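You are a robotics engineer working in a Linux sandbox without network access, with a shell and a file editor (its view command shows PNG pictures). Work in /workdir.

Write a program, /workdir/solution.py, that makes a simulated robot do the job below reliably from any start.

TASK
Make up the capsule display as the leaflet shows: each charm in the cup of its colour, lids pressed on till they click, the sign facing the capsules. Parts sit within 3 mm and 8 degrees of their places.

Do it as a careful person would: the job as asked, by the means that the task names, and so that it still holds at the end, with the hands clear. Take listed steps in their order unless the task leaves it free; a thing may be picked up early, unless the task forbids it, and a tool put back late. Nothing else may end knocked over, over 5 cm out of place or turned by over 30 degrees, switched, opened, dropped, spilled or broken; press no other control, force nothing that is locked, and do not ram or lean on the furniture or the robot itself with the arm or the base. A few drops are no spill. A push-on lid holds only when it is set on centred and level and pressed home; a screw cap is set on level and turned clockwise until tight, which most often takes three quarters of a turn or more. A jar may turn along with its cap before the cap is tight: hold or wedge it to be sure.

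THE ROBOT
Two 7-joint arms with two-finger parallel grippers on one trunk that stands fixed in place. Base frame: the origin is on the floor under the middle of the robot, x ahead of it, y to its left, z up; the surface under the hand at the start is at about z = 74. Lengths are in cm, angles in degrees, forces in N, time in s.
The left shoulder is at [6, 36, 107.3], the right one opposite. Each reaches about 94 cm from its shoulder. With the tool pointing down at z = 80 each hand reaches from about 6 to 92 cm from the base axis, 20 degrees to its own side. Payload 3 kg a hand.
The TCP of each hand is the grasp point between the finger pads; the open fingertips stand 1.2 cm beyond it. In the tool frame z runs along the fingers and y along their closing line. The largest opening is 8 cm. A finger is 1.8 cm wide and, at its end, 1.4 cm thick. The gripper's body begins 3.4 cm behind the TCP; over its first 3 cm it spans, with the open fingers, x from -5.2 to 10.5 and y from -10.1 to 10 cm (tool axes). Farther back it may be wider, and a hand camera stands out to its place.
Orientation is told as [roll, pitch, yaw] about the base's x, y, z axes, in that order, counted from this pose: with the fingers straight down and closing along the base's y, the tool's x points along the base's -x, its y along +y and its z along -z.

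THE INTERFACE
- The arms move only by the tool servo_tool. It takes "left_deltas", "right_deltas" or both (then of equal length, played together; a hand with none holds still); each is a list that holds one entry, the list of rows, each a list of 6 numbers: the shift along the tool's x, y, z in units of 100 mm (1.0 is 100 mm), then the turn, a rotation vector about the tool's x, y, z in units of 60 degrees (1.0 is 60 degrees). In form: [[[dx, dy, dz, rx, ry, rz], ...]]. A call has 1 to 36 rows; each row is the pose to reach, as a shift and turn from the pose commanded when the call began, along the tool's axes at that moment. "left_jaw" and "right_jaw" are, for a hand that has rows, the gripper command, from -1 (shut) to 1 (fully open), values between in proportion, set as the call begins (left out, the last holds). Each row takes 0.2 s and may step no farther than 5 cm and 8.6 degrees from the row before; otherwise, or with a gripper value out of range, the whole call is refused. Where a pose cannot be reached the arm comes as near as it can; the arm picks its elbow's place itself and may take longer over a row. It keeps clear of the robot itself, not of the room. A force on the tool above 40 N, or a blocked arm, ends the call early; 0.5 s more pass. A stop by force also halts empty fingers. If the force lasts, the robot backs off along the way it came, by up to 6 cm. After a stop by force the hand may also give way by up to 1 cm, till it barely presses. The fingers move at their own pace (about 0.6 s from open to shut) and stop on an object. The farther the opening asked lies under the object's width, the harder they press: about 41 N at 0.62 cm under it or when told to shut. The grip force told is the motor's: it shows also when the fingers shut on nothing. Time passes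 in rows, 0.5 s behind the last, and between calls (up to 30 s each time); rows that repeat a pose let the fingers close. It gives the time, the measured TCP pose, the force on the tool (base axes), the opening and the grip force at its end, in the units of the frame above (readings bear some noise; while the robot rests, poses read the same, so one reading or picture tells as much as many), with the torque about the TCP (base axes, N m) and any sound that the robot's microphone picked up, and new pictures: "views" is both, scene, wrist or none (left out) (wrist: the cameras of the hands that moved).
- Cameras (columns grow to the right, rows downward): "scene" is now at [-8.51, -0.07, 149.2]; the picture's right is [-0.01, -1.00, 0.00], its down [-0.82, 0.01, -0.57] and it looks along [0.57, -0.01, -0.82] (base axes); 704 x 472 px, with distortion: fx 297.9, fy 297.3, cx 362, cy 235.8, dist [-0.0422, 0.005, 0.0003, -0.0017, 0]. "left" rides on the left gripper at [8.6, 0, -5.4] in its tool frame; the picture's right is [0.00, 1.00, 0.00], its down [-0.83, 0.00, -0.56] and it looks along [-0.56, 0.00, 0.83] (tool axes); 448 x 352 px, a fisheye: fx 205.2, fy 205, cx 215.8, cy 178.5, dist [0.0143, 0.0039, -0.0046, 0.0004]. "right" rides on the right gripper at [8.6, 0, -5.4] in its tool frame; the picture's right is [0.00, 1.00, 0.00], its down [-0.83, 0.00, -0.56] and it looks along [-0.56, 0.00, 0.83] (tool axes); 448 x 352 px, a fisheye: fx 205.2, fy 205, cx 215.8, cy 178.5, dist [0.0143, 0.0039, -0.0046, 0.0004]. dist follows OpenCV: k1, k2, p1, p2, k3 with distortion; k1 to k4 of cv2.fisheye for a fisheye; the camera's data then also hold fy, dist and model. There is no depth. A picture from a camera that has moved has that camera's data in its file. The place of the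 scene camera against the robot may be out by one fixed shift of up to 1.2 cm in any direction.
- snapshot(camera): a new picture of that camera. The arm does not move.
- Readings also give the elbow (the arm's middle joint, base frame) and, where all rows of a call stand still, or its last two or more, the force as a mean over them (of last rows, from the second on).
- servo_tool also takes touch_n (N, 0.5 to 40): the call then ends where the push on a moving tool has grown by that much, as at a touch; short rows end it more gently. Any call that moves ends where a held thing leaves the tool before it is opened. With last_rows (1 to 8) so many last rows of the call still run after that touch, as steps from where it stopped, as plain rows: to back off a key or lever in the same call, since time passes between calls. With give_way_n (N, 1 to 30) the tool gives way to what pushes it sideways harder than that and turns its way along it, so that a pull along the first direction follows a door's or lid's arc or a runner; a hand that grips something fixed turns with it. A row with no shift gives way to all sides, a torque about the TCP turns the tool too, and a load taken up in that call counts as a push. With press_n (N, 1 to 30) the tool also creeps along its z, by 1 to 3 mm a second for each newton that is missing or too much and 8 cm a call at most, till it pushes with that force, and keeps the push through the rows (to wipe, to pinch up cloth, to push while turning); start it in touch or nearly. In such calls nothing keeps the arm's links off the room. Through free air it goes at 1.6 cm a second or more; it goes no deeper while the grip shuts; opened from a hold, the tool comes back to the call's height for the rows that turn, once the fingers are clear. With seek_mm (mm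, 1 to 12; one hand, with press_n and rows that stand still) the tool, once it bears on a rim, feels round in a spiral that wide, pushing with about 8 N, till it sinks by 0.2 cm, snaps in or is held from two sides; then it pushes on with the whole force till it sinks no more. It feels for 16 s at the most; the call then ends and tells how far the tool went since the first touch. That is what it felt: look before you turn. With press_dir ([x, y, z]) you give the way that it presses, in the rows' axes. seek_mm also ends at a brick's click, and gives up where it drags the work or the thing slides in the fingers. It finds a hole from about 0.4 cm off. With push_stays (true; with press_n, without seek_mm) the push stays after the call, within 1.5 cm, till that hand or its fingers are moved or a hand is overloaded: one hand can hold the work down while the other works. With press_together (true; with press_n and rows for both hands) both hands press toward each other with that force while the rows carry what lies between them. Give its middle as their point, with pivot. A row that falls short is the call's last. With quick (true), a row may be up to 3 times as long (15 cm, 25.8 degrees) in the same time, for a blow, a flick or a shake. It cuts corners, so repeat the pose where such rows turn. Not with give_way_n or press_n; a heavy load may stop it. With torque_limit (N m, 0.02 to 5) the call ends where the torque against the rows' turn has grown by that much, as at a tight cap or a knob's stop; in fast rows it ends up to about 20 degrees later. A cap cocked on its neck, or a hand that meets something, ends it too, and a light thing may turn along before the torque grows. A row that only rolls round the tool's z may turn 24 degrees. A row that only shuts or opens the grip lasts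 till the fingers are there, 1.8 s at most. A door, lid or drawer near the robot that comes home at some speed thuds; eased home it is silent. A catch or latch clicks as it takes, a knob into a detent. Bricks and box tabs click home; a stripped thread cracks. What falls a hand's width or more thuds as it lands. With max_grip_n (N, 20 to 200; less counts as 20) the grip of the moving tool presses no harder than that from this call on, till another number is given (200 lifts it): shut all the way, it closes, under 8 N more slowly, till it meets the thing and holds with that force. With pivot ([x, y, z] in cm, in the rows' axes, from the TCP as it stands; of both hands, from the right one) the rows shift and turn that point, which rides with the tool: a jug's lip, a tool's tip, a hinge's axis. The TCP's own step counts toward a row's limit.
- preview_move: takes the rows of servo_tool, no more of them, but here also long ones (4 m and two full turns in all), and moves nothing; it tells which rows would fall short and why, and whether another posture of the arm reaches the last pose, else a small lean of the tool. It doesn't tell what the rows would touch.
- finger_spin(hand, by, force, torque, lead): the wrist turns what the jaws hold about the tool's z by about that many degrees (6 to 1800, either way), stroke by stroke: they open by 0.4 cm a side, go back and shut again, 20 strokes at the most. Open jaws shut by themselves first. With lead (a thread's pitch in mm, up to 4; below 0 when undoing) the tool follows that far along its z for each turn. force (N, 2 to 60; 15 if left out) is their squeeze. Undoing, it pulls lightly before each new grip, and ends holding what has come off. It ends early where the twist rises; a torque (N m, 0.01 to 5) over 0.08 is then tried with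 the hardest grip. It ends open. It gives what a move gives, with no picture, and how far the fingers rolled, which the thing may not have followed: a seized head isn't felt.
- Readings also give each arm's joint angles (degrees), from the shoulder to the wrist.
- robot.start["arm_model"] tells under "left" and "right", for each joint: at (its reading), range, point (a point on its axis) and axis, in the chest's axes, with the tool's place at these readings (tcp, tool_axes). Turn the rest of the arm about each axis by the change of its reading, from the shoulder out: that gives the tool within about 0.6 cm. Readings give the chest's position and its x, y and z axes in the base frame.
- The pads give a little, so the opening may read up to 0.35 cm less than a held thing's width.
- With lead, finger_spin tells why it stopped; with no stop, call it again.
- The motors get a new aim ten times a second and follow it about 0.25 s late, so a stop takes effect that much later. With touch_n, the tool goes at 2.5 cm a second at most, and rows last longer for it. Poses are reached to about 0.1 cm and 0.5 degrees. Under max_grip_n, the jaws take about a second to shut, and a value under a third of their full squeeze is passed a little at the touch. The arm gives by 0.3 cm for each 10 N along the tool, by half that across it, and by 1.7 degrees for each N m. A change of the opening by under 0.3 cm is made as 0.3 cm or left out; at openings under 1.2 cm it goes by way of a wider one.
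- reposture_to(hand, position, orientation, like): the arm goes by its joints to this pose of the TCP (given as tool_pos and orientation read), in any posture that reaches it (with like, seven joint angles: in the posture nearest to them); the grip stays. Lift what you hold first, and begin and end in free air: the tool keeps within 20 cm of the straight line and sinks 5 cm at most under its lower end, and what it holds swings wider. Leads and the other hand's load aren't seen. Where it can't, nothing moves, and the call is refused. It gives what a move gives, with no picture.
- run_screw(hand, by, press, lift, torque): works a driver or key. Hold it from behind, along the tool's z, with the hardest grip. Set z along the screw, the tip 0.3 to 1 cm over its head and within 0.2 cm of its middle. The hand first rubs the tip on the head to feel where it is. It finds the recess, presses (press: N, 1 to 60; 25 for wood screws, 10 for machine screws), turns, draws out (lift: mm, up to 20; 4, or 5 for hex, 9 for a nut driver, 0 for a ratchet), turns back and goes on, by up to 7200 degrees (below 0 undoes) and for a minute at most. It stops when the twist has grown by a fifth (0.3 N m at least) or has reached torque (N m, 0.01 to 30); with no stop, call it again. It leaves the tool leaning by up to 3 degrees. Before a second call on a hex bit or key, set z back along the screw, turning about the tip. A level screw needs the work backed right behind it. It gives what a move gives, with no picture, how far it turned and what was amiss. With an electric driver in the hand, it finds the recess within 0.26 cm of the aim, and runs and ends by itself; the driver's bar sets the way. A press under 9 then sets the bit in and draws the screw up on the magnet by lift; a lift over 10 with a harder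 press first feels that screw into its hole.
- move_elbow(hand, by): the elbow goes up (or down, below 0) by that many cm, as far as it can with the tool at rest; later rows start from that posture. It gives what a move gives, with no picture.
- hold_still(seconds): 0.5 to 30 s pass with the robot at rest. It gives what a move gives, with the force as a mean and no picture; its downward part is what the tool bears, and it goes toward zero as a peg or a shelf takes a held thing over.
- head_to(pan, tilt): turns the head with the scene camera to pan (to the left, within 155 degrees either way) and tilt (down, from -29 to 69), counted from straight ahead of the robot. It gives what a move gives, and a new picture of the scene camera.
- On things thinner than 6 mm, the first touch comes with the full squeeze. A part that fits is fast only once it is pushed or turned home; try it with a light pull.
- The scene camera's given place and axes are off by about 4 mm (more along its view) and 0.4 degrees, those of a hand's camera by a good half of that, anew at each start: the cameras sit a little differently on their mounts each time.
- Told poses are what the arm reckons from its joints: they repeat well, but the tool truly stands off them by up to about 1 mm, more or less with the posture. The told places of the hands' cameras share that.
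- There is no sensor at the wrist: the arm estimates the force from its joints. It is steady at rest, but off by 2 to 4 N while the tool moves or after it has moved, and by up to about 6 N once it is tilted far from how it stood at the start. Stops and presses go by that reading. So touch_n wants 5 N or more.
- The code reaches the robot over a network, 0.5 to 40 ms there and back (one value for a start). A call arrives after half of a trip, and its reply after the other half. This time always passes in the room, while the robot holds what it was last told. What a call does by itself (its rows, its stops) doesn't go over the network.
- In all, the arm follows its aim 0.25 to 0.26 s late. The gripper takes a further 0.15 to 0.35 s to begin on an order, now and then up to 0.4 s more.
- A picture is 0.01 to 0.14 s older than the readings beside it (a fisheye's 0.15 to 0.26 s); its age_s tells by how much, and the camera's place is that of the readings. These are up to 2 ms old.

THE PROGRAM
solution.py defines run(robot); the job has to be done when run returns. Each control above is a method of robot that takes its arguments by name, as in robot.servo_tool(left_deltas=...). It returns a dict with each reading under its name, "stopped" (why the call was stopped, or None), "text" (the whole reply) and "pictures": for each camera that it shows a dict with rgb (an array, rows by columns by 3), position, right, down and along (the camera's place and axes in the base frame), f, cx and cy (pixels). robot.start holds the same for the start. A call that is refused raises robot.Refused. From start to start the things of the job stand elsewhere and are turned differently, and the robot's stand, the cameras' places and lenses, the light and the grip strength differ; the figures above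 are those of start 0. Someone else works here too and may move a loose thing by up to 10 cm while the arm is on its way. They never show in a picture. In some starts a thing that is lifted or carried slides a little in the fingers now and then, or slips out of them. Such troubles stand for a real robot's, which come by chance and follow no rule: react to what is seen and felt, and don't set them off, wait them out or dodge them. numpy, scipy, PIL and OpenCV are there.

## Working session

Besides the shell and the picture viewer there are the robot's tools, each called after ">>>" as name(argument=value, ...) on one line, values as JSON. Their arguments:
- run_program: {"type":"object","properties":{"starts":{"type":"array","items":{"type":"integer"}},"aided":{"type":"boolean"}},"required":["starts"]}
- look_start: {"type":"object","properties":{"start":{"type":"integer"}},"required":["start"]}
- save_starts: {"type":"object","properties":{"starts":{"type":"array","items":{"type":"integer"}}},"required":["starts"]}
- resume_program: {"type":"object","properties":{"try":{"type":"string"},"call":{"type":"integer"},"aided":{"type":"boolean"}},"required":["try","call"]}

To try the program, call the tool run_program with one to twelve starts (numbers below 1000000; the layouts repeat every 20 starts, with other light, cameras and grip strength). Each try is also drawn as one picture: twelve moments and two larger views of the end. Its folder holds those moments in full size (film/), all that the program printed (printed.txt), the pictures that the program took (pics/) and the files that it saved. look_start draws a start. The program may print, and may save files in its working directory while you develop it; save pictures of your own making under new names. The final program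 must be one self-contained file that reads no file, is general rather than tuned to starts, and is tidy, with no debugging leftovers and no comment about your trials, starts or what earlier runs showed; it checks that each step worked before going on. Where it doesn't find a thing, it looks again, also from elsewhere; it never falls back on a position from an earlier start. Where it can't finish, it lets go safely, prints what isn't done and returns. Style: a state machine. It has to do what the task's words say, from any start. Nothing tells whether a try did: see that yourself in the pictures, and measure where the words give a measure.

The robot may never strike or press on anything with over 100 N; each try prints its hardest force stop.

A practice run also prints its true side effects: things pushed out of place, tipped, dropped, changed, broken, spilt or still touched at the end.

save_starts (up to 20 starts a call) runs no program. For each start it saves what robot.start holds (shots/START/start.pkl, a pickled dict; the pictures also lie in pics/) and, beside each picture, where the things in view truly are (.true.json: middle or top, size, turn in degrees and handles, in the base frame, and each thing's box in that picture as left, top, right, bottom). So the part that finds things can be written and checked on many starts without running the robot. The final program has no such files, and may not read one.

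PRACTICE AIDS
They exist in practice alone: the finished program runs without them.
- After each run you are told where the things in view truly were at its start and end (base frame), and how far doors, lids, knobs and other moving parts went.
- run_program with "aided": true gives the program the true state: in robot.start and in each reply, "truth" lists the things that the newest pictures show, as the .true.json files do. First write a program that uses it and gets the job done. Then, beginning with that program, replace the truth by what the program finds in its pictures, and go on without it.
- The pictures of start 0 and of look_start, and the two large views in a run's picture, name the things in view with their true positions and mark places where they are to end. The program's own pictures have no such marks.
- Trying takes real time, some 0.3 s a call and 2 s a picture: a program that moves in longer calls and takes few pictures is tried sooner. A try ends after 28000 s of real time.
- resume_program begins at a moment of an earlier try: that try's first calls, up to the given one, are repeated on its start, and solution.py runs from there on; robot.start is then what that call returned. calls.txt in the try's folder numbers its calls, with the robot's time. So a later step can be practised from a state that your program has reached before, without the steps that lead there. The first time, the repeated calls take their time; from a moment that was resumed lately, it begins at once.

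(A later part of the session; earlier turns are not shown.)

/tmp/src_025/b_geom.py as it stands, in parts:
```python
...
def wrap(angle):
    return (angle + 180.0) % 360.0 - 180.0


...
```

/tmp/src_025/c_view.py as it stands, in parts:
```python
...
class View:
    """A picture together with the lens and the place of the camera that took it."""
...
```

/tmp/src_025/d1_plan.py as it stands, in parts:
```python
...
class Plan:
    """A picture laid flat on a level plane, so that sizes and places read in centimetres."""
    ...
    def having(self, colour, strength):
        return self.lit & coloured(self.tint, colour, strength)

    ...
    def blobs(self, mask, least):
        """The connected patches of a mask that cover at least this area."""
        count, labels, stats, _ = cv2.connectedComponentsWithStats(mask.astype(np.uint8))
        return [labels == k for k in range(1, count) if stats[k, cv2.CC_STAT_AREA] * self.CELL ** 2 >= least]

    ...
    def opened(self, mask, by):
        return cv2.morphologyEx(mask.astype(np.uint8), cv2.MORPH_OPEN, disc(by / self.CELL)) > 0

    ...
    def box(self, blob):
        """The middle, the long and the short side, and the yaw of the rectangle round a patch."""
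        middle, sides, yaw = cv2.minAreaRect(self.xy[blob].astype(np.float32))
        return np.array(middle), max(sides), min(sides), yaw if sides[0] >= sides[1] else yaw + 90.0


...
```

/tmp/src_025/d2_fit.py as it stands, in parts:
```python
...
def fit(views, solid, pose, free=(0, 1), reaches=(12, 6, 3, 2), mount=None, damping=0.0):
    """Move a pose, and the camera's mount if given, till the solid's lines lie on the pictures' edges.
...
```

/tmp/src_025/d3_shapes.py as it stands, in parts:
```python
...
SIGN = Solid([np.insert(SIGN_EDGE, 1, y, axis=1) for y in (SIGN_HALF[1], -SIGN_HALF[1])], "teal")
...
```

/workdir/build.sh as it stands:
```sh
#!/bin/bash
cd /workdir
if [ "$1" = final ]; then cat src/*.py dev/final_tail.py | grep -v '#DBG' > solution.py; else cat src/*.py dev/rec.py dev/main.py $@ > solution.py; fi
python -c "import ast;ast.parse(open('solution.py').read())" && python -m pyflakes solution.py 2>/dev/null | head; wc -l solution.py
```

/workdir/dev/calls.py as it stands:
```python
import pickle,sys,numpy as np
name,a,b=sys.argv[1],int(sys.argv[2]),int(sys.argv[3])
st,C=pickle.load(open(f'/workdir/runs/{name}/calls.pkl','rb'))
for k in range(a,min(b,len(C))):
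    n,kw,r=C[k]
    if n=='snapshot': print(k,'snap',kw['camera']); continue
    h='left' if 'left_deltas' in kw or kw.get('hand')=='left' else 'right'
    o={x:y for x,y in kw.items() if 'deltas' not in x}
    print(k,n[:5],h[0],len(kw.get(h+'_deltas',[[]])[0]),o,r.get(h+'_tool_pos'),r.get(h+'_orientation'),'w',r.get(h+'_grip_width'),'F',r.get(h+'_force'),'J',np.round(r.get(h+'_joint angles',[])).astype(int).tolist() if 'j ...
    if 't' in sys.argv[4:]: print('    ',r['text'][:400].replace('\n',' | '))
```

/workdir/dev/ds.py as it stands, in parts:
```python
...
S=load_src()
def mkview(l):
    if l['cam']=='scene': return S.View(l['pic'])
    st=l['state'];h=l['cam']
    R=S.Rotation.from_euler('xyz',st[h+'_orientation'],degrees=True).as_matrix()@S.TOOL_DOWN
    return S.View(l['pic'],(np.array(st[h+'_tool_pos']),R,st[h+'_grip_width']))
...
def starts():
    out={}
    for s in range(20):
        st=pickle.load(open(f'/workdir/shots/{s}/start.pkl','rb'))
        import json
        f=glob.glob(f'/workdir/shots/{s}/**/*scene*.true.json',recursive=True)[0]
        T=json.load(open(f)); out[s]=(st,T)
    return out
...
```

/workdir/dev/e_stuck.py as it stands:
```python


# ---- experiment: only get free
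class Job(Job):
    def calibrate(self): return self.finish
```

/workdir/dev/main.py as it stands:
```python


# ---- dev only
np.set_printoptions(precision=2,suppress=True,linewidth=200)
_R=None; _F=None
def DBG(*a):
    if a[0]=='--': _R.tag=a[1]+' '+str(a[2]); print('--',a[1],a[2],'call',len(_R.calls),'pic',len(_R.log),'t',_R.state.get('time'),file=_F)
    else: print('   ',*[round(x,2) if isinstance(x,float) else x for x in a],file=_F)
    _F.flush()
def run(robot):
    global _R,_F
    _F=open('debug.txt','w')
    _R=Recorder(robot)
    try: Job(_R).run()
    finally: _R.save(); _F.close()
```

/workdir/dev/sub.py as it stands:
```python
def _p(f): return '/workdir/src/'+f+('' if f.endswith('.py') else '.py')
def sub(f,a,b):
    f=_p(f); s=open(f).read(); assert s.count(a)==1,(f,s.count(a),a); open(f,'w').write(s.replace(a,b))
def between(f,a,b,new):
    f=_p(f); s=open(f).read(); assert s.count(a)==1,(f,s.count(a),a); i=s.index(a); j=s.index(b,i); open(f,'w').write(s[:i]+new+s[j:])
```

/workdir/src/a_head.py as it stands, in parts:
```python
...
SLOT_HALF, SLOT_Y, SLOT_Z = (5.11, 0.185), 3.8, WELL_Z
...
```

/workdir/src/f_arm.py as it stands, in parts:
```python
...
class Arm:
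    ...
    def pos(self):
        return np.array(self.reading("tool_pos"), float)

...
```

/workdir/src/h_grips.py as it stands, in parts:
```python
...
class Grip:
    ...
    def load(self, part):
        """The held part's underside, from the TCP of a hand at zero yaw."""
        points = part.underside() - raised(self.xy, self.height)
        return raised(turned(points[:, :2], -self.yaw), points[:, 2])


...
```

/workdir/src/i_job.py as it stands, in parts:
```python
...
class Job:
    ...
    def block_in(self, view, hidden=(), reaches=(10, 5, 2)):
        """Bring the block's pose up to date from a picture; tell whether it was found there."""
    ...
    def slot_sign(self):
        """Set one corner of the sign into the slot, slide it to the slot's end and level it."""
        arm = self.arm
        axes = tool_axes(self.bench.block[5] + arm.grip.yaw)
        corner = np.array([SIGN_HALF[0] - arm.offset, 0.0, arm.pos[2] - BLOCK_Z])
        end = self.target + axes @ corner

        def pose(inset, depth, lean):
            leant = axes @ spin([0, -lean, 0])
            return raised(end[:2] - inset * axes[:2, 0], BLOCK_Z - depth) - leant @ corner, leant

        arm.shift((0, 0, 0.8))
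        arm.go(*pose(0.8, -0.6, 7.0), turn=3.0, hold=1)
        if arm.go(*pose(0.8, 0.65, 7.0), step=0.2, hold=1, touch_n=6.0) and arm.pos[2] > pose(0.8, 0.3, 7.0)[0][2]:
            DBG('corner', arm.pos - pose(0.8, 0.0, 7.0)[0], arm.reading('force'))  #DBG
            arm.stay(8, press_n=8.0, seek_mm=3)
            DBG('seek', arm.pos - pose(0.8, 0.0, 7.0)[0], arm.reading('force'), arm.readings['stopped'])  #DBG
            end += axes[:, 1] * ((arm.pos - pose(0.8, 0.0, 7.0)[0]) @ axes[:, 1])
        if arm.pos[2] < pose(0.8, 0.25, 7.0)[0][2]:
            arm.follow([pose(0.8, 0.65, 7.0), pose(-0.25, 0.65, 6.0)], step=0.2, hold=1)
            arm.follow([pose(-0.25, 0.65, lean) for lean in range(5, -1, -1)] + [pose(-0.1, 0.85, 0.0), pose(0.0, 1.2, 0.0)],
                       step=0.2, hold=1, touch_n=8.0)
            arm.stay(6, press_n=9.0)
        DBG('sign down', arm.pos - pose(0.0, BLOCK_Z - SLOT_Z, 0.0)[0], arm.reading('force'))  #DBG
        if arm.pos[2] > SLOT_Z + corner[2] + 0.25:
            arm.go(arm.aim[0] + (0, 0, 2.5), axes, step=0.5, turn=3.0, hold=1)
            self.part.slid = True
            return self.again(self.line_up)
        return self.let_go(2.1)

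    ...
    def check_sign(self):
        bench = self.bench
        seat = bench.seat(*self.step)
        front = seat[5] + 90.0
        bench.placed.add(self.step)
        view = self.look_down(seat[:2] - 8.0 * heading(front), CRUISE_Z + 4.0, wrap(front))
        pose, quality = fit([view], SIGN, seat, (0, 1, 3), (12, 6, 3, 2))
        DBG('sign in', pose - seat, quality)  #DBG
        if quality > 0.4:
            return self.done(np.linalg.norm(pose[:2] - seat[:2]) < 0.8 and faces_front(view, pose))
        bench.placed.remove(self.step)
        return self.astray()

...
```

>>> run_program(starts=[0,1,6,7,12,16], aided=true)

```text
start 0: the program ran to its end; ended at 220 s after 98 calls; force stops 0; side effects: none; picture: runs/027_start0/film.png
truly, at the start (base frame, cm): capsule display block middle [53.0, 15.2, 75.2], turned -90.0 degrees; capsule cup middle [31.1, 11.8, 75.3], turned 173.0 degrees; heart charm middle [37.2, -6.4, 74.6], turned 31.0 degrees; capsule cup middle [30.6, 19.3, 75.3], turned 88.0 degrees; star charm middle [43.1, -4.2, 74.6], turned 62.0 degrees; capsule cup middle [43.9, 34.6, 75.3], turned -32.0 degrees; dice charm middle [61.5, 13.3, 74.8], turned -133.0 degrees; capsule cup middle [61.6, 35.0, 75.3], turned 69.0 degrees; bear charm middle [42.5, 12.1, 74.6], turned -138.0 degrees; capsule sign middle [42.9, -17.1, 78.8], turned -65.0 degrees; capsule lid middle [28.5, 2.4, 75.3], turned 81.0 degrees; capsule lid middle [39.3, 6.0, 75.3], turned -5.0 degrees; capsule lid middle [51.1, -6.4, 75.3], turned 112.0 degrees; capsule lid middle [27.7, -20.2, 75.3], turned -53.0 degrees; leaflet middle [76.1, 8.3, 87.3], turned -90.0 degrees; bead cluster keyring middle [89.9, -35.0, 104.3], turned -96.0 degrees
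truly, at the end (base frame, cm): capsule display block middle [53.1, 15.0, 75.2], turned -90.0 degrees; capsule cup middle [31.1, 11.8, 75.3], turned 173.0 degrees; heart charm middle [37.2, -6.4, 74.6], turned 31.0 degrees; capsule cup middle [30.6, 19.3, 75.3], turned 88.0 degrees; star charm middle [43.1, -4.2, 74.6], turned 62.0 degrees; capsule cup middle [43.9, 34.6, 75.3], turned -32.0 degrees; dice charm middle [61.5, 13.3, 74.8], turned -133.0 degrees; capsule cup middle [61.6, 35.0, 75.3], turned 69.0 degrees; bear charm middle [42.5, 12.1, 74.6], turned -138.0 degrees; capsule sign middle [56.9, 14.9, 79.6], turned -90.0 degrees; capsule lid middle [28.5, 2.4, 75.3], turned 81.0 degrees; capsule lid middle [39.3, 6.0, 75.3], turned -5.0 degrees; capsule lid middle [51.1, -6.4, 75.3], turned 112.0 degrees; capsule lid middle [27.7, -20.2, 75.3], turned -53.0 degrees; screw-on key ring middle [39.9, 51.5, 77.0], turned -90.0 degrees; star bead middle [40.0, 56.2, 75.4], turned -90.0 degrees
The display is made up.

start 1: the program ran to its end; ended at 144 s after 73 calls; force stops 0; side effects: none; picture: runs/027_start1/film.png
truly, at the start (base frame, cm): capsule display block middle [48.4, 5.6, 75.2], turned -91.0 degrees; capsule cup middle [36.8, -5.8, 75.3], turned 152.0 degrees; heart charm middle [29.7, -2.0, 74.6], turned 28.0 degrees; capsule cup middle [55.5, 24.4, 75.3], turned 69.0 degrees; star charm middle [36.7, 4.4, 74.6], turned 123.0 degrees; capsule cup middle [38.0, 27.3, 75.3], turned -179.0 degrees; dice charm middle [32.0, -17.4, 74.8], turned -58.0 degrees; capsule cup middle [60.5, 33.5, 75.3], turned 122.0 degrees; bear charm middle [53.6, 36.3, 74.6], turned 177.0 degrees; capsule sign middle [49.8, -22.9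, 78.8], turned -74.0 degrees; capsule lid middle [39.1, -15.4, 75.3], turned -92.0 degrees; capsule lid middle [59.3, -11.7, 75.3], turned -105.0 degrees; capsule lid middle [29.2, -24.9, 75.3], turned 171.0 degrees; capsule lid middle [40.5, -25.9, 75.3], turned 87.0 degrees; bead loop middle [89.9, 29.5, 104.1], turned -86.0 degrees; sign rest middle [49.8, -22.9, 75.1], turned -74.0 degrees
truly, at the end (base frame, cm): capsule display block middle [48.4, 5.3, 75.2], turned -91.0 degrees; capsule cup middle [36.8, -5.8, 75.3], turned 152.0 degrees; heart charm middle [29.7, -2.0, 74.6], turned 28.0 degrees; capsule cup middle [55.5, 24.4, 75.3], turned 69.0 degrees; star charm middle [36.7, 4.4, 74.6], turned 123.0 degrees; capsule cup middle [38.0, 27.3, 75.3], turned -179.0 degrees; dice charm middle [32.0, -17.4, 74.8], turned -58.0 degrees; capsule cup middle [60.5, 33.5, 75.3], turned 122.0 degrees; bear charm middle [53.6, 36.3, 74.6], turned 177.0 degrees; capsule sign middle [52.2, 5.2, 79.6], turned -91.0 degrees; capsule lid middle [39.1, -15.4, 75.3], turned -92.0 degrees; capsule lid middle [59.3, -11.7, 75.3], turned -105.0 degrees; capsule lid middle [29.2, -24.9, 75.3], turned 171.0 degrees; capsule lid middle [40.5, -25.9, 75.3], turned 87.0 degrees; screw-on key ring middle [39.9, 46.5, 77.0], turned -90.0 degrees; star bead middle [40.0, 51.2, 75.4], turned -90.0 degrees
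The display is made up.

start 6: the program ran to its end; ended at 156 s after 76 calls; force stops 0; side effects: none; picture: runs/027_start6/film.png
truly, at the start (base frame, cm): capsule display block middle [64.0, -10.6, 75.2], turned 100.0 degrees; capsule cup middle [59.5, 22.8, 75.3], turned -8.0 degrees; heart charm middle [49.1, -4.2, 74.6], turned 65.0 degrees; capsule cup middle [48.4, -13.2, 75.3], turned -107.0 degrees; star charm middle [74.5, 8.2, 74.6], turned -37.0 degrees; capsule cup middle [38.8, 5.1, 75.3], turned 124.0 degrees; dice charm middle [52.1, -39.5, 74.8], turned 151.0 degrees; capsule cup middle [37.9, 24.2, 75.3], turned -9.0 degrees; bear charm middle [53.1, 5.6, 74.6], turned 166.0 degrees; capsule sign middle [67.5, -35.4, 78.8], turned -69.0 degrees; capsule lid middle [48.8, -21.3, 75.3], turned 73.0 degrees; capsule lid middle [40.1, -22.4, 75.3], turned -63.0 degrees; capsule lid middle [54.9, -31.3, 75.3], turned -69.0 degrees; capsule lid middle [42.5, -30.8, 75.3], turned -84.0 degrees; sign rest middle [67.5, -35.4, 75.1], turned -69.0 degrees; leaflet middle [84.1, -17.5, 87.3], turned -91.0 degrees
truly, at the end (base frame, cm): capsule display block middle [64.0, -10.8, 75.2], turned 101.0 degrees; capsule cup middle [59.5, 22.8, 75.3], turned -8.0 degrees; heart charm middle [49.1, -4.2, 74.6], turned 65.0 degrees; capsule cup middle [48.4, -13.2, 75.3], turned -107.0 degrees; star charm middle [74.5, 8.2, 74.6], turned -37.0 degrees; capsule cup middle [38.8, 5.1, 75.3], turned 124.0 degrees; dice charm middle [52.1, -39.5, 74.8], turned 151.0 degrees; capsule cup middle [37.9, 24.2, 75.3], turned -9.0 degrees; bear charm middle [53.1, 5.6, 74.6], turned 166.0 degrees; capsule sign middle [60.2, -11.5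, 79.6], turned 100.0 degrees; capsule lid middle [48.8, -21.3, 75.3], turned 73.0 degrees; capsule lid middle [40.1, -22.4, 75.3], turned -63.0 degrees; capsule lid middle [54.9, -31.3, 75.3], turned -69.0 degrees; capsule lid middle [42.5, -30.8, 75.3], turned -84.0 degrees; letter bead middle [49.9, 45.4, 75.6], turned -95.0 degrees; flower bead middle [49.9, 40.8, 75.4], turned -90.0 degrees
The display is made up.

start 7: the program ran to its end; ended at 164 s after 73 calls; force stops 0; side effects: none; picture: runs/027_start7/film.png
truly, at the start (base frame, cm): capsule display block middle [59.5, -9.0, 75.2], turned -90.0 degrees; capsule cup middle [50.1, 11.3, 75.3], turned 88.0 degrees; heart charm middle [42.5, -14.8, 74.6], turned -160.0 degrees; capsule cup middle [69.9, -10.0, 75.3], turned 127.0 degrees; star charm middle [36.5, -24.8, 74.6], turned -72.0 degrees; capsule cup middle [47.4, 20.7, 75.3], turned 180.0 degrees; dice charm middle [55.4, -27.0, 74.8], turned 38.0 degrees; capsule cup middle [56.2, 19.3, 75.3], turned -143.0 degrees; bear charm middle [41.4, 17.8, 74.6], turned -160.0 degrees; capsule sign middle [67.0, -38.3, 78.8], turned -103.0 degrees; capsule lid middle [43.8, -22.8, 75.3], turned 16.0 degrees; capsule lid middle [45.9, -0.2, 75.3], turned 77.0 degrees; capsule lid middle [58.1, -35.3, 75.3], turned -33.0 degrees; capsule lid middle [59.2, -43.0, 75.3], turned 0.0 degrees; sign rest middle [67.0, -38.3, 75.1], turned -103.0 degrees; cracked bead middle [61.1, 31.6, 75.6], turned -95.0 degrees
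truly, at the end (base frame, cm): capsule display block middle [59.7, -9.8, 75.2], turned -91.0 degrees; capsule cup middle [50.1, 11.3, 75.3], turned 88.0 degrees; heart charm middle [42.5, -14.8, 74.6], turned -160.0 degrees; capsule cup middle [69.9, -10.0, 75.3], turned 127.0 degrees; star charm middle [36.5, -24.8, 74.6], turned -72.0 degrees; capsule cup middle [47.4, 20.7, 75.3], turned 180.0 degrees; dice charm middle [55.4, -27.0, 74.8], turned 38.0 degrees; capsule cup middle [56.2, 19.3, 75.3], turned -143.0 degrees; bear charm middle [41.4, 17.8, 74.6], turned -160.0 degrees; capsule sign middle [63.5, -9.8, 79.6], turned -91.0 degrees; capsule lid middle [43.8, -22.8, 75.3], turned 16.0 degrees; capsule lid middle [45.9, -0.2, 75.3], turned 77.0 degrees; capsule lid middle [58.1, -35.3, 75.3], turned -33.0 degrees; capsule lid middle [59.2, -43.0, 75.3], turned 0.0 degrees; letter bead middle [49.9, 45.4, 75.6], turned -95.0 degrees; flower bead middle [49.9, 40.8, 75.4], turned -90.0 degrees
Not done: teal sign

start 12: the program ran to its end; ended at 143 s after 72 calls; force stops 0; side effects: none; picture: runs/027_start12/film.png
truly, at the start (base frame, cm): capsule display block middle [60.3, -9.1, 75.2], turned -90.0 degrees; capsule cup middle [50.9, 18.2, 75.3], turned -74.0 degrees; heart charm middle [50.8, -21.6, 74.6], turned -102.0 degrees; capsule cup middle [39.4, -0.1, 75.3], turned -29.0 degrees; star charm middle [70.2, -9.6, 74.6], turned 49.0 degrees; capsule cup middle [43.7, 15.8, 75.3], turned 175.0 degrees; dice charm middle [43.9, 6.5, 74.8], turned 50.0 degrees; capsule cup middle [69.6, 18.3, 75.3], turned 164.0 degrees; bear charm middle [49.7, -4.4, 74.6], turned -23.0 degrees; capsule sign middle [57.5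, -34.3, 78.8], turned -78.0 degrees; capsule lid middle [41.9, -22.2, 75.3], turned 172.0 degrees; capsule lid middle [44.7, -32.5, 75.3], turned -151.0 degrees; capsule lid middle [43.2, -9.8, 75.3], turned -156.0 degrees; capsule lid middle [78.1, -33.1, 75.3], turned 39.0 degrees; sign rest middle [57.5, -34.3, 75.1], turned -78.0 degrees; leaflet middle [86.1, -2.0, 87.3], turned -85.0 degrees
truly, at the end (base frame, cm): capsule display block middle [60.3, -9.4, 75.2], turned -90.0 degrees; capsule cup middle [50.9, 18.2, 75.3], turned -74.0 degrees; heart charm middle [50.8, -21.6, 74.6], turned -102.0 degrees; capsule cup middle [39.4, -0.1, 75.3], turned -29.0 degrees; star charm middle [70.2, -9.6, 74.6], turned 49.0 degrees; capsule cup middle [43.7, 15.8, 75.3], turned 175.0 degrees; dice charm middle [43.9, 6.5, 74.8], turned 50.0 degrees; capsule cup middle [69.6, 18.3, 75.3], turned 164.0 degrees; bear charm middle [49.7, -4.4, 74.6], turned -23.0 degrees; capsule sign middle [64.1, -9.3, 79.6], turned -90.0 degrees; capsule lid middle [41.9, -22.2, 75.3], turned 172.0 degrees; capsule lid middle [44.7, -32.5, 75.3], turned -151.0 degrees; capsule lid middle [43.2, -9.8, 75.3], turned -156.0 degrees; capsule lid middle [78.1, -33.1, 75.3], turned 39.0 degrees; letter bead middle [49.9, 45.4, 75.6], turned -95.0 degrees; flower bead middle [49.9, 40.8, 75.4], turned -90.0 degrees
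The display is made up.

start 16: the program ran to its end; ended at 151 s after 75 calls; force stops 0; side effects: none; picture: runs/027_start16/film.png
truly, at the start (base frame, cm): capsule display block middle [56.7, 12.4, 75.2], turned 89.0 degrees; capsule cup middle [31.7, 17.3, 75.3], turned 0.0 degrees; heart charm middle [40.9, 18.2, 74.6], turned 2.0 degrees; capsule cup middle [34.2, 25.6, 75.3], turned 96.0 degrees; star charm middle [52.7, -6.7, 74.6], turned 101.0 degrees; capsule cup middle [34.9, -8.6, 75.3], turned -172.0 degrees; dice charm middle [64.1, -14.9, 74.8], turned 145.0 degrees; capsule cup middle [33.8, 42.1, 75.3], turned -112.0 degrees; bear charm middle [42.7, 38.0, 74.6], turned -151.0 degrees; capsule sign middle [57.1, -17.2, 78.8], turned -73.0 degrees; capsule lid middle [40.1, 6.9, 75.3], turned 119.0 degrees; capsule lid middle [33.1, -25.1, 75.3], turned 54.0 degrees; capsule lid middle [41.9, -16.4, 75.3], turned -81.0 degrees; capsule lid middle [44.5, -4.0, 75.3], turned 73.0 degrees; bead cluster keyring middle [94.9, -40.0, 104.3], turned -96.0 degrees; sign rest middle [57.1, -17.2, 75.1], turned -73.0 degrees
truly, at the end (base frame, cm): capsule display block middle [56.7, 12.2, 75.2], turned 90.0 degrees; capsule cup middle [31.7, 17.3, 75.3], turned 0.0 degrees; heart charm middle [40.9, 18.2, 74.6], turned 2.0 degrees; capsule cup middle [34.2, 25.6, 75.3], turned 96.0 degrees; star charm middle [52.7, -6.7, 74.6], turned 101.0 degrees; capsule cup middle [34.9, -8.6, 75.3], turned -172.0 degrees; dice charm middle [64.1, -14.9, 74.8], turned 145.0 degrees; capsule cup middle [33.8, 42.1, 75.3], turned -112.0 degrees; bear charm middle [42.7, 38.0, 74.6], turned -151.0 degrees; capsule sign middle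 [52.9, 12.2, 79.6], turned 90.0 degrees; capsule lid middle [40.1, 6.9, 75.3], turned 119.0 degrees; capsule lid middle [33.1, -25.1, 75.3], turned 54.0 degrees; capsule lid middle [41.9, -16.4, 75.3], turned -81.0 degrees; capsule lid middle [44.5, -4.0, 75.3], turned 73.0 degrees; screw-on key ring middle [44.9, 46.5, 77.0], turned -90.0 degrees; star bead middle [45.0, 51.2, 75.4], turned -90.0 degrees
The display is made up.
```

```bash
cd /workdir; for d in runs/027_*; do echo "== $d"; grep -E "FAULT|porch|probe|regripped|sign down|corner|seek|RAISED|sign in" $d/debug.txt | cut -c1-90 | head -14; done
```

```text
== runs/027_start0
    FAULT 1.08 0.1 2.17 0.25
    porch 0.03 -0.03
    porch 0.78 -0.03
    probe [ 0.08 -0.04  3.73] [0.8, 0.7, 7.1] 2.2 -0.03
    regripped 5.62 0.25 1.66
    probe [ 0.06 -0.05  0.02] [-1.1, 0.9, 5.4] 1.67 1.66
    sign down [ 0.11  0.19 -0.02] [-3.4, 2.5, 8.7]
    sign in [ 0.06 -0.29  0.    0.05  0.    0.  ] 0.99
    RAISED the arm fell short
== runs/027_start1
    FAULT 2.49 0.01 1.58 0.24
    porch -0.53 0.02
    porch 0.22 0.02
    probe [-0.02  0.06  2.55] [-0.7, -0.5, 6.2] 0.51 0.02
    regripped 5.57 0.26 0.1
    probe [ 0.02  0.03 -0.05] [0.7, -0.2, 5.5] 0.1 0.1
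    sign down [ 0.01 -0.2   0.02] [-1.5, -3.6, 8.3]
    sign in [-0.01 -0.27  0.    0.18  0.    0.  ] 0.99
== runs/027_start12
    FAULT 2.14 -0.27 -3.09 0.27
    porch -1.03 0.02
    porch -0.99 0.02
    probe [0.06 0.06 2.32] [-2.9, 0.5, 5.9] -0.46 0.02
    regripped 5.62 0.27 -0.09
    probe [ 0.06  0.03 -0.04] [-1.7, 0.7, 6.5] -0.06 -0.09
    sign down [ 0.05 -0.22 -0.01] [-4.1, -1.3, 9.7]
    sign in [-0.05 -0.29  0.    0.02  0.    0.  ] 0.99
== runs/027_start16
    FAULT 0.99 0.76 -3.55 0.24
    porch 0.23 -0.01
    porch 0.17 -0.01
    probe [0.08 0.01 1.28] [1.0, 1.5, 6.6] 0.58 -0.01
    regripped 5.55 0.24 1.04
    probe [ 0.11 -0.04 -0.04] [1.4, -1.4, 6.5] 1.0 1.04
    sign down [ 0.05 -0.2  -0.02] [-0.8, -1.8, 9.2]
    sign in [ 0.02 -0.35  0.    0.38  0.    0.  ] 0.99
== runs/027_start6
    FAULT 1.9 -0.7 3.52 0.27
    porch -0.75 -0.02
    porch -0.46 -0.02
    probe [0.09 0.09 2.07] [-2.7, 0.9, 7.9] 0.05 -0.02
    regripped 5.54 0.27 -0.66
    probe [ 0.06  0.05 -0.06] [0.0, 1.8, 4.5] -0.54 -0.66
    sign down [ 0.06 -0.18  0.01] [-2.7, -1.8, 8.1]
    sign in [-0.11 -0.16  0.    0.8   0.    0.  ] 0.99
== runs/027_start7
    FAULT 0.81 -0.42 -1.32 0.25
    porch -0.65 -0.03
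    porch -0.6 -0.03
    probe [0.08 0.01 0.86] [-1.4, -1.3, 7.7] -0.24 -0.03
    regripped 5.66 0.25 -0.03
    probe [0.02 0.03 0.04] [1.5, 2.1, 6.0] 0.04 -0.03
    corner [0.06 0.01 0.05] [-0.2, 0.8, 1.5]
    seek [ 0.05  0.26 -1.68] [0.2, 1.2, 0.7] stopped in row 8 (right hand): it sank and be
    sign down [ 0.14 -0.32  0.12] [-3.2, -2.8, 9.8]
    sign in [ 0.15 -0.83  0.    0.27  0.    0.  ] 0.99
```

View /workdir/runs/027_start7/film.png

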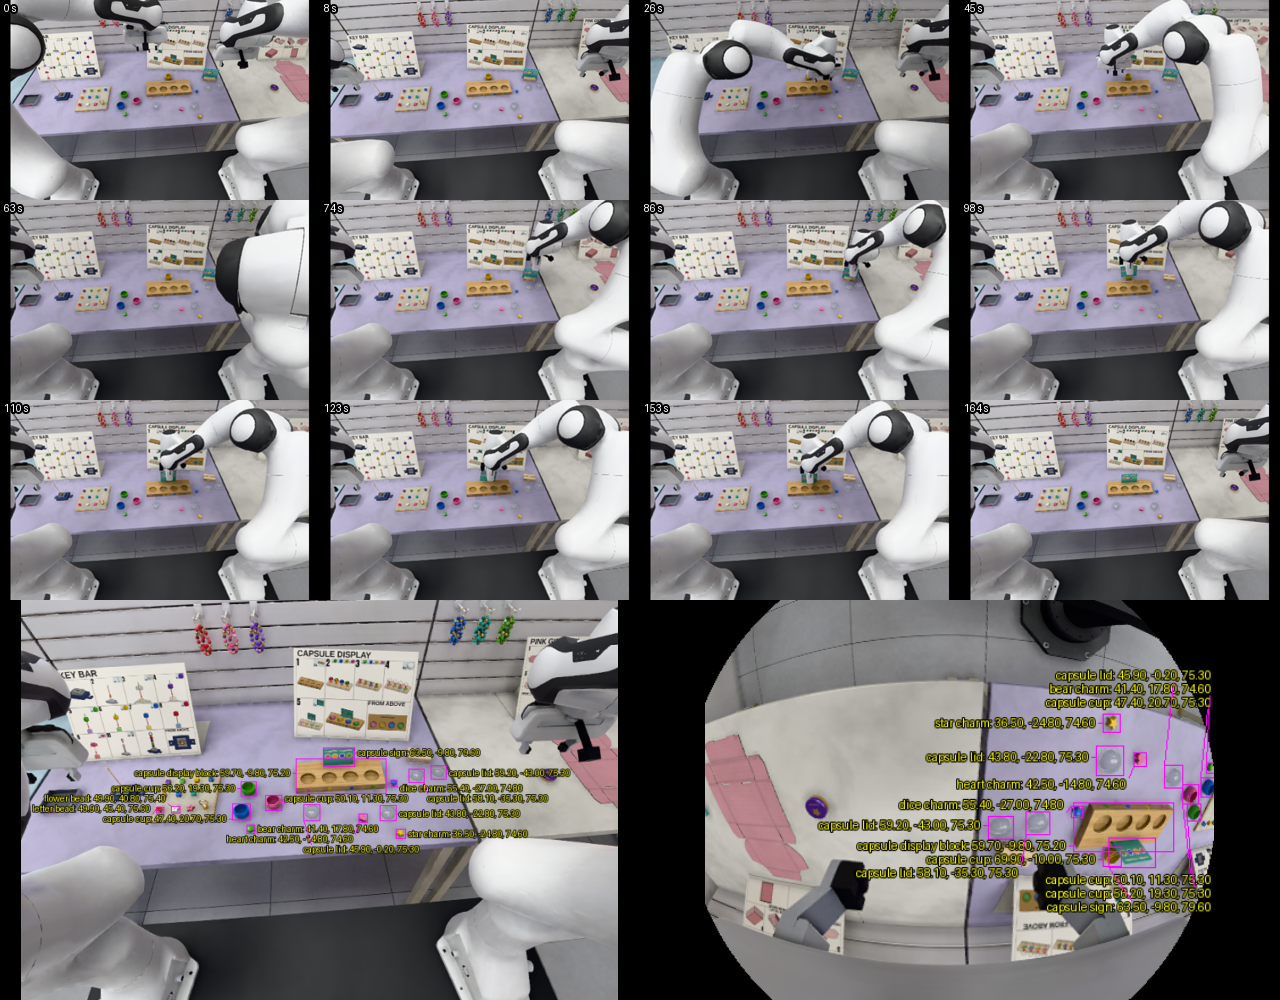

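```bash
cd /workdir; ls runs/027_start7/film; tail -12 runs/027_start0/debug.txt | cut -c1-120; python dev/calls.py 027_start0 72 98 j | cut -c1-150 | head -16; python dev/calls.py 027_start7 56 68 | cut -c1-150
```

```text
00_0s.png
01_8s.png
02_26s.png
03_45s.png
04_63s.png
05_74s.png
06_86s.png
07_98s.png
08_110s.png
09_123s.png
10_153s.png
11_164s.png
    sign in [ 0.06 -0.29  0.    0.05  0.    0.  ] 0.99
-- choose ('sign', 'teal') call 72 pic 22 t 142.7
-- finish None call 72 pic 22 t 142.7
    RAISED the arm fell short
-- recover None call 73 pic 22 t 149.4
    SETBACK 2 survey
-- survey None call 77 pic 22 t 157.6
-- calibrate None call 78 pic 23 t 157.6
    calib [(array([53.08, 15.02, 74.  ,  0.  ,  0.  , 89.78]), 0.44834437086092715), (array([ 53.07,  15.03,  74.  ,   0
    calib [(array([ 53.05,  15.  ,  74.  ,   0.  ,   0.  , 269.66]), 0.8802862719583604), (array([ 53.05,  15.  ,  74.  
-- choose None call 96 pic 31 t 207.5
-- finish None call 96 pic 31 t 207.5
72 servo l 36 {'left_jaw': -1.0} [53.83, 13.45, 87.64] [-0.4, -0.3, 140.0] w 0.0 F [0.0, 1.1, -0.1] J [103, 80, -88, 125, 82, 82, 119]  
73 servo l 4 {} [53.83, 13.32, 87.65] [-0.4, -0.3, 140.0] w 0.0 F [-0.5, 1.1, -0.5] J [103, 80, -88, 125, 82, 82, 119]  
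74 servo l 1 {} [51.08, 14.53, 90.67] [-0.4, -0.1, 140.0] w 0.0 F [1.1, -1.9, -1.2] J [108, 78, -92, 131, 80, 84, 118]  
75 servo l 1 {} [48.35, 15.77, 93.68] [-0.3, -0.1, 140.0] w 0.0 F [0.2, -1.3, -1.1] J [113, 77, -97, 136, 76, 85, 117]  
76 repos l 0 {'hand': 'left', 'position': [38.0, 53.0, 104.0], 'orientation': [0.0, 0.0, 0.0], 'like': [-28.0, -32.0, 0.0, 154.0, 0.0, 58.0, -28.0]} [
77 snap scene
78 servo l 17 {'left_jaw': 1.0} [57.59, 23.03, 91.6] [0.0, -0.1, 0.0] w 7.96 F [-1.1, 1.1, -1.3] J [-9, 11, 23, 131, -7, 39, 19]  
79 snap left
80 servo l 11 {'left_jaw': 1.0} [57.53, 6.99, 85.62] [0.1, -0.2, 0.2] w 7.96 F [-1.0, -0.2, -0.3] J [6, 28, 23, 118, -18, 38, 42]  
81 snap left
82 servo l 31 {'left_jaw': 1.0} [47.39, 6.98, 85.78] [-0.2, 0.1, -180.0] w 7.96 F [-0.3, -0.6, -1.0] J [-28, 30, 60, 134, -44, 39, -115]  
83 snap left
84 servo l 11 {'left_jaw': 1.0} [47.39, 23.01, 85.78] [-0.1, -0.2, 179.8] w 7.96 F [1.4, -0.9, -1.4] J [-59, 21, 71, 148, -40, 32, -135]  
85 snap left
86 servo l 31 {'left_jaw': 1.0} [37.98, 52.97, 104.02] [-0.2, -0.2, -0.1] w 7.96 F [-0.4, 1.4, -1.0] J [-149, 53, 126, 151, -42, 73, 7]  
87 repos l 0 {'hand': 'left', 'position': [38.0, 53.0, 104.0], 'orientation': [0.0, 0.0, 0.0], 'like': [-28.0, -32.0, 0.0, 154.0, 0.0, 58.0, -28.0]} [
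56 servo r 2 {} [63.4, -8.87, 83.27] [-0.2, 0.1, 90.2] w 0.25 F [0.6, 0.9, 1.6] J   
57 servo r 1 {} [64.11, -8.91, 83.17] [-0.2, 0.1, 90.1] w 0.25 F [1.2, 0.5, 0.4] J   
58 servo r 5 {'touch_n': 6.0} [64.17, -8.88, 82.15] [-0.2, 0.1, 90.2] w 0.25 F [0.9, 1.4, -1.1] J  stopped in row 5 (right hand): the force on the too
59 servo r 5 {'press_n': 7.0} [64.17, -8.9, 82.14] [-0.4, 0.0, 90.2] w 0.25 F [1.5, 2.1, 6.0] J   
60 snap right
61 servo r 1 {} [64.14, -8.95, 82.56] [-0.2, 0.1, 90.1] w 0.25 F [2.1, -0.3, -0.7] J   
62 servo r 4 {} [63.39, -8.88, 83.37] [0.0, -6.9, 90.2] w 0.25 F [1.6, 2.2, -0.4] J   
63 servo r 8 {'touch_n': 6.0} [63.41, -8.85, 82.76] [-0.1, -6.8, 90.2] w 0.25 F [-0.2, 0.8, 1.5] J  stopped in row 6 (right hand): the force on the to
64 servo r 8 {'press_n': 8.0, 'seek_mm': 3} [63.4, -8.6, 81.03] [-1.7, -2.6, 90.2] w 0.25 F [0.2, 1.2, 0.7] J  stopped in row 8 (right hand): it sank 
65 servo r 12 {} [63.42, -9.61, 82.0] [0.0, -6.5, 90.3] w 0.25 F [0.8, 4.8, 0.7] J   
66 servo r 11 {'touch_n': 8.0} [63.51, -9.28, 81.2] [0.3, -0.1, 89.9] w 0.25 F [0.5, 0.2, 3.8] J  stopped in row 10 (right hand): the force on the too
67 servo r 6 {'press_n': 9.0} [63.54, -9.25, 81.16] [0.3, -0.5, 89.9] w 0.25 F [-3.2, -2.8, 9.8] J   
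```

```bash
cd /workdir/dev; cat > ed.py <<'E'
from sub import *
sub('i_job','''        if arm.pos[2] < pose(0.8, 0.25, 7.0)[0][2]:''','''        seated = SLOT_Z + corner[2] + 0.25
        if seated < arm.pos[2] < pose(0.8, 0.25, 7.0)[0][2]:''')
sub('i_job','''        if arm.pos[2] > SLOT_Z + corner[2] + 0.25:''','''        if arm.pos[2] > seated:''')
sub('i_job','''        pose, quality = fit([view], SIGN, seat, (0, 1, 3), (12, 6, 3, 2))''','''        self.block_in(view, reaches=(16, 8, 4, 2))
        seat = bench.seat(*self.step)
        pose, quality = fit([view], SIGN, seat, (0, 1, 3), (12, 6, 3, 2))''')
E
python ed.py; cd ..; ./build.sh dev/e_stuck.py; sed -n 208,211p runs/025_start11/calls.txt | cut -c1-150
```

```text
2011 solution.py
208 393.7 s servo_tool
209 395.6 s servo_tool
210 396.9 s servo_tool
211 398.1 s servo_tool
```

>>> resume_program(try="025_start11", call=209, aided=true)

```text
start 11: the program ran to its end; ended at 409 s after 10 calls; force stops 0; side effects: none; picture: runs/028_start11/film.png
truly, at the start (base frame, cm): capsule display block middle [54.4, 11.0, 75.2], turned 90.0 degrees; capsule cup middle [49.2, 33.3, 75.3], turned -85.0 degrees; heart charm middle [42.5, 6.2, 74.6], turned -43.0 degrees; capsule cup middle [35.5, 5.4, 75.3], turned -86.0 degrees; star charm middle [30.8, -9.5, 74.6], turned 114.0 degrees; capsule cup middle [31.7, 12.8, 75.3], turned 126.0 degrees; dice charm middle [42.0, -1.2, 74.8], turned -76.0 degrees; capsule cup middle [39.8, 23.9, 75.3], turned -113.0 degrees; bear charm middle [33.1, 41.0, 74.6], turned 82.0 degrees; capsule sign middle [48.4, -18.3, 78.8], turned -85.0 degrees; capsule lid middle [28.6, -23.5, 75.3], turned 121.0 degrees; capsule lid middle [66.2,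 -25.3, 75.3], turned -96.0 degrees; capsule lid middle [38.3, -12.2, 75.3], turned 158.0 degrees; capsule lid middle [37.1, -24.4, 75.3], turned 59.0 degrees; sign rest middle [48.4, -18.3, 75.1], turned -85.0 degrees; leaflet middle [74.8, 11.5, 87.3], turned -86.0 degrees
truly, at the end (base frame, cm): capsule display block middle [54.4, 11.0, 75.2], turned 90.0 degrees; capsule cup middle [56.2, 0.9, 76.7], turned -87.0 degrees; heart charm middle [56.3, 0.9, 76.4], turned 90.0 degrees; capsule cup middle [56.3, 7.7, 76.7], turned -104.0 degrees; star charm middle [56.1, 7.7, 76.4], turned 90.0 degrees; capsule cup middle [56.1, 14.4, 76.7], turned 126.0 degrees; dice charm middle [56.2, 14.4, 76.6], turned 90.0 degrees; capsule cup middle [56.1, 21.2, 76.7], turned -113.0 degrees; bear charm middle [39.5, 29.3, 74.6], turned 82.0 degrees; capsule sign middle [48.4, -18.3, 78.8], turned -85.0 degrees; capsule lid middle [28.6, -23.5, 75.3], turned 121.0 degrees; capsule lid middle [66.2, -25.3, 75.3], turned -96.0 degrees; capsule lid middle [38.3, -12.2, 75.3], turned 158.0 degrees; capsule lid middle [37.1, -24.4, 75.3], turned 59.0 degrees; screw-on key ring middle [39.9, 46.5, 77.0], turned -90.0 degrees; star bead middle [40.0, 51.2, 75.4], turned -90.0 degrees
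Not done: pink cup, yellow cup, blue cup, green cup, pink charm, yellow charm, blue charm, green charm, pink lid, yellow lid, blue lid, green lid, teal sign
```

```bash
cd /workdir; cat runs/028_start11/debug.txt | cut -c1-100; python dev/calls.py 028_start11 0 12 j | cut -c1-220
```

```text
-- survey None call 0 pic 0 t 395.6
    RAISED the arm fell short
-- recover None call 1 pic 0 t 396.3
    SETBACK 2 survey
-- survey None call 6 pic 0 t 404.9
-- finish None call 10 pic 4 t 409.2
0 servo l 16 {'left_jaw': 1.0} [44.45, 34.07, 85.86] [-0.3, -1.9, 41.8] w 8.0 F [-0.4, 1.1, 2.7] J [-14, 21, 22, 127, 163, -33, -118]  
1 servo l 4 {} [44.46, 34.07, 85.85] [-0.2, -1.9, 41.8] w 8.0 F [-0.3, 1.1, 2.6] J [-14, 21, 22, 127, 163, -33, -118]  
2 servo l 1 {} [47.52, 33.96, 88.85] [-5.2, -6.8, 42.3] w 8.0 F [1.0, 0.2, 0.8] J [-21, 18, 30, 126, 159, -32, -114]  
3 servo l 1 {} [50.58, 33.92, 91.92] [-10.4, -11.9, 43.4] w 8.0 F [-0.6, -0.3, 1.6] J [-28, 15, 38, 125, 155, -29, -110]  
4 servo l 1 {} [51.04, 34.04, 94.88] [-15.7, -16.7, 45.3] w 8.0 F [-1.8, 0.0, 0.9] J [-32, 8, 41, 128, 160, -24, -113]  
5 repos l 0 {'hand': 'left', 'position': [38.0, 53.0, 104.0], 'orientation': [0.0, 0.0, 0.0], 'like': [-28.0, -32.0, 0.0, 154.0, 0.0, 58.0, -28.0]} [37.97, 53.07, 104.06] [-0.2, 0.0, -0.1] w 8.0 F [-0.5, -0.2, 1.2] J [-2
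6 snap scene
7 head_ r 0 {'pan': 0.0, 'tilt': 52.0} [37.99, -53.0, 104.06] [0.1, -0.1, 0.2] w 7.97 F [0.4, 0.8, -0.4] J [-52, -34, 23, 154, 15, 59, -40]  
8 head_ r 0 {'pan': -25.0, 'tilt': 52.0} [37.99, -52.99, 104.05] [0.1, -0.1, 0.2] w 7.97 F [0.2, 0.8, -0.3] J [-52, -34, 23, 154, 15, 59, -40]  
9 head_ r 0 {'pan': 25.0, 'tilt': 52.0} [37.99, -53.0, 104.05] [0.1, -0.1, 0.2] w 7.97 F [0.2, 0.8, -0.3] J [-52, -34, 23, 154, 15, 59, -40]  
```

```bash
cd /workdir/dev; cat > t_blk.py <<'E'
from ds import *
def spot2(view,r):
    plan = S.Plan(view, S.BLOCK_Z - 0.6)
    wood = S.ndimage.binary_fill_holes(plan.having("yellow", 0.36))
    if r: wood=~plan.opened(~plan.opened(wood,0.4),r)
    for blob in plan.blobs(plan.opened(S.ndimage.binary_fill_holes(wood), 4.0), 220):
        middle, length, width, yaw = plan.box(blob)
        if 26.5 < length < 33 and 9.5 < width < 16:
            return middle, yaw
items=[]
for f in sorted(glob.glob('/workdir/runs/0[12]*/log.pkl'))[-45:]:
    log=pickle.load(open(f,'rb')); n=0
    for k,l in enumerate(log):
        tb=[t for t in l['truth'] or [] if 'block' in t['name']]
        if tb and (l['cam']=='scene' or l['pic']['position'][2]>104) and not l['tag'].startswith('surv') and n<3:
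            n+=1; items.append((f.split('/')[-2],l['tag'][:22],mkview(l),tb[0]))
for s,(st,T) in starts().items():
    T=T if isinstance(T,list) else T.get('things',T)
    items.append((s,'start',S.View(st['pictures']['scene']),[t for t in T if 'block' in t['name']][0]))
for name,tag,v,t in items:
    out=[]
    for r in(0,2.8,3.5):
        f=spot2(v,r); out.append(None if f is None else (round(float(np.linalg.norm(f[0]-t['centre'][:2])),1),round(S.wrap(2*(f[1]-t['yaw']))/2)))
    if tag!='start' or None in out or max(o[0] for o in out)>1.5: print(name,tag,*out)
E
python t_blk.py
```

```text
014_start2 find_block ('lid', 'bl (0.3, 0) (0.9, 0) (1.1, 0)
014_start2 search ('lid', 'blue') None (0.4, 0) (1.1, 1)
014_start7 search ('lid', 'blue') (1.3, 0) (1.3, 0) (1.3, 0)
016_start3 search ('cup', 'yellow (0.5, 0) (0.5, 0) (0.5, 0)
016_start7 find_block ('lid', 'gr None None None
016_start7 find_block ('lid', 'gr None None None
016_start7 find_block ('lid', 'gr None None None
017_start1 search ('charm', 'pink (0.8, 0) (0.7, 0) (0.9, 0)
017_start3 search ('cup', 'green' (0.5, 0) (0.5, 0) (0.5, 0)
017_start3 search ('charm', 'yell (0.7, 0) (1.0, 0) (1.0, 0)
017_start3 search ('lid', 'blue') (0.6, 0) (0.6, 0) (0.6, 0)
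017_start9 search ('cup', 'blue') (0.6, -1) (0.7, 0) (0.9, 0)
017_start9 find_block ('charm', ' None None None
017_start9 search ('lid', 'pink') (0.6, -1) (0.6, -1) (0.6, -1)
025_start11 search ('cup', 'pink') (1.1, 0) (1.1, 0) (1.1, 0)
025_start15 search ('cup', 'green' (0.9, 0) (1.0, 1) (1.0, 1)
025_start16 find_block ('sign', 't None None None
025_start16 find_block ('sign', 't None None None
025_start16 search ('sign', 'teal' None (1.2, 0) (1.1, 0)
6 start (1.3, 1) (1.3, 1) (1.6, 1)
7 start (1.5, 0) (2.5, 0) None
8 start (1.6, 2) (1.6, 2) (1.6, 2)
14 start (1.2, 0) (1.3, -1) (1.6, -1)
```

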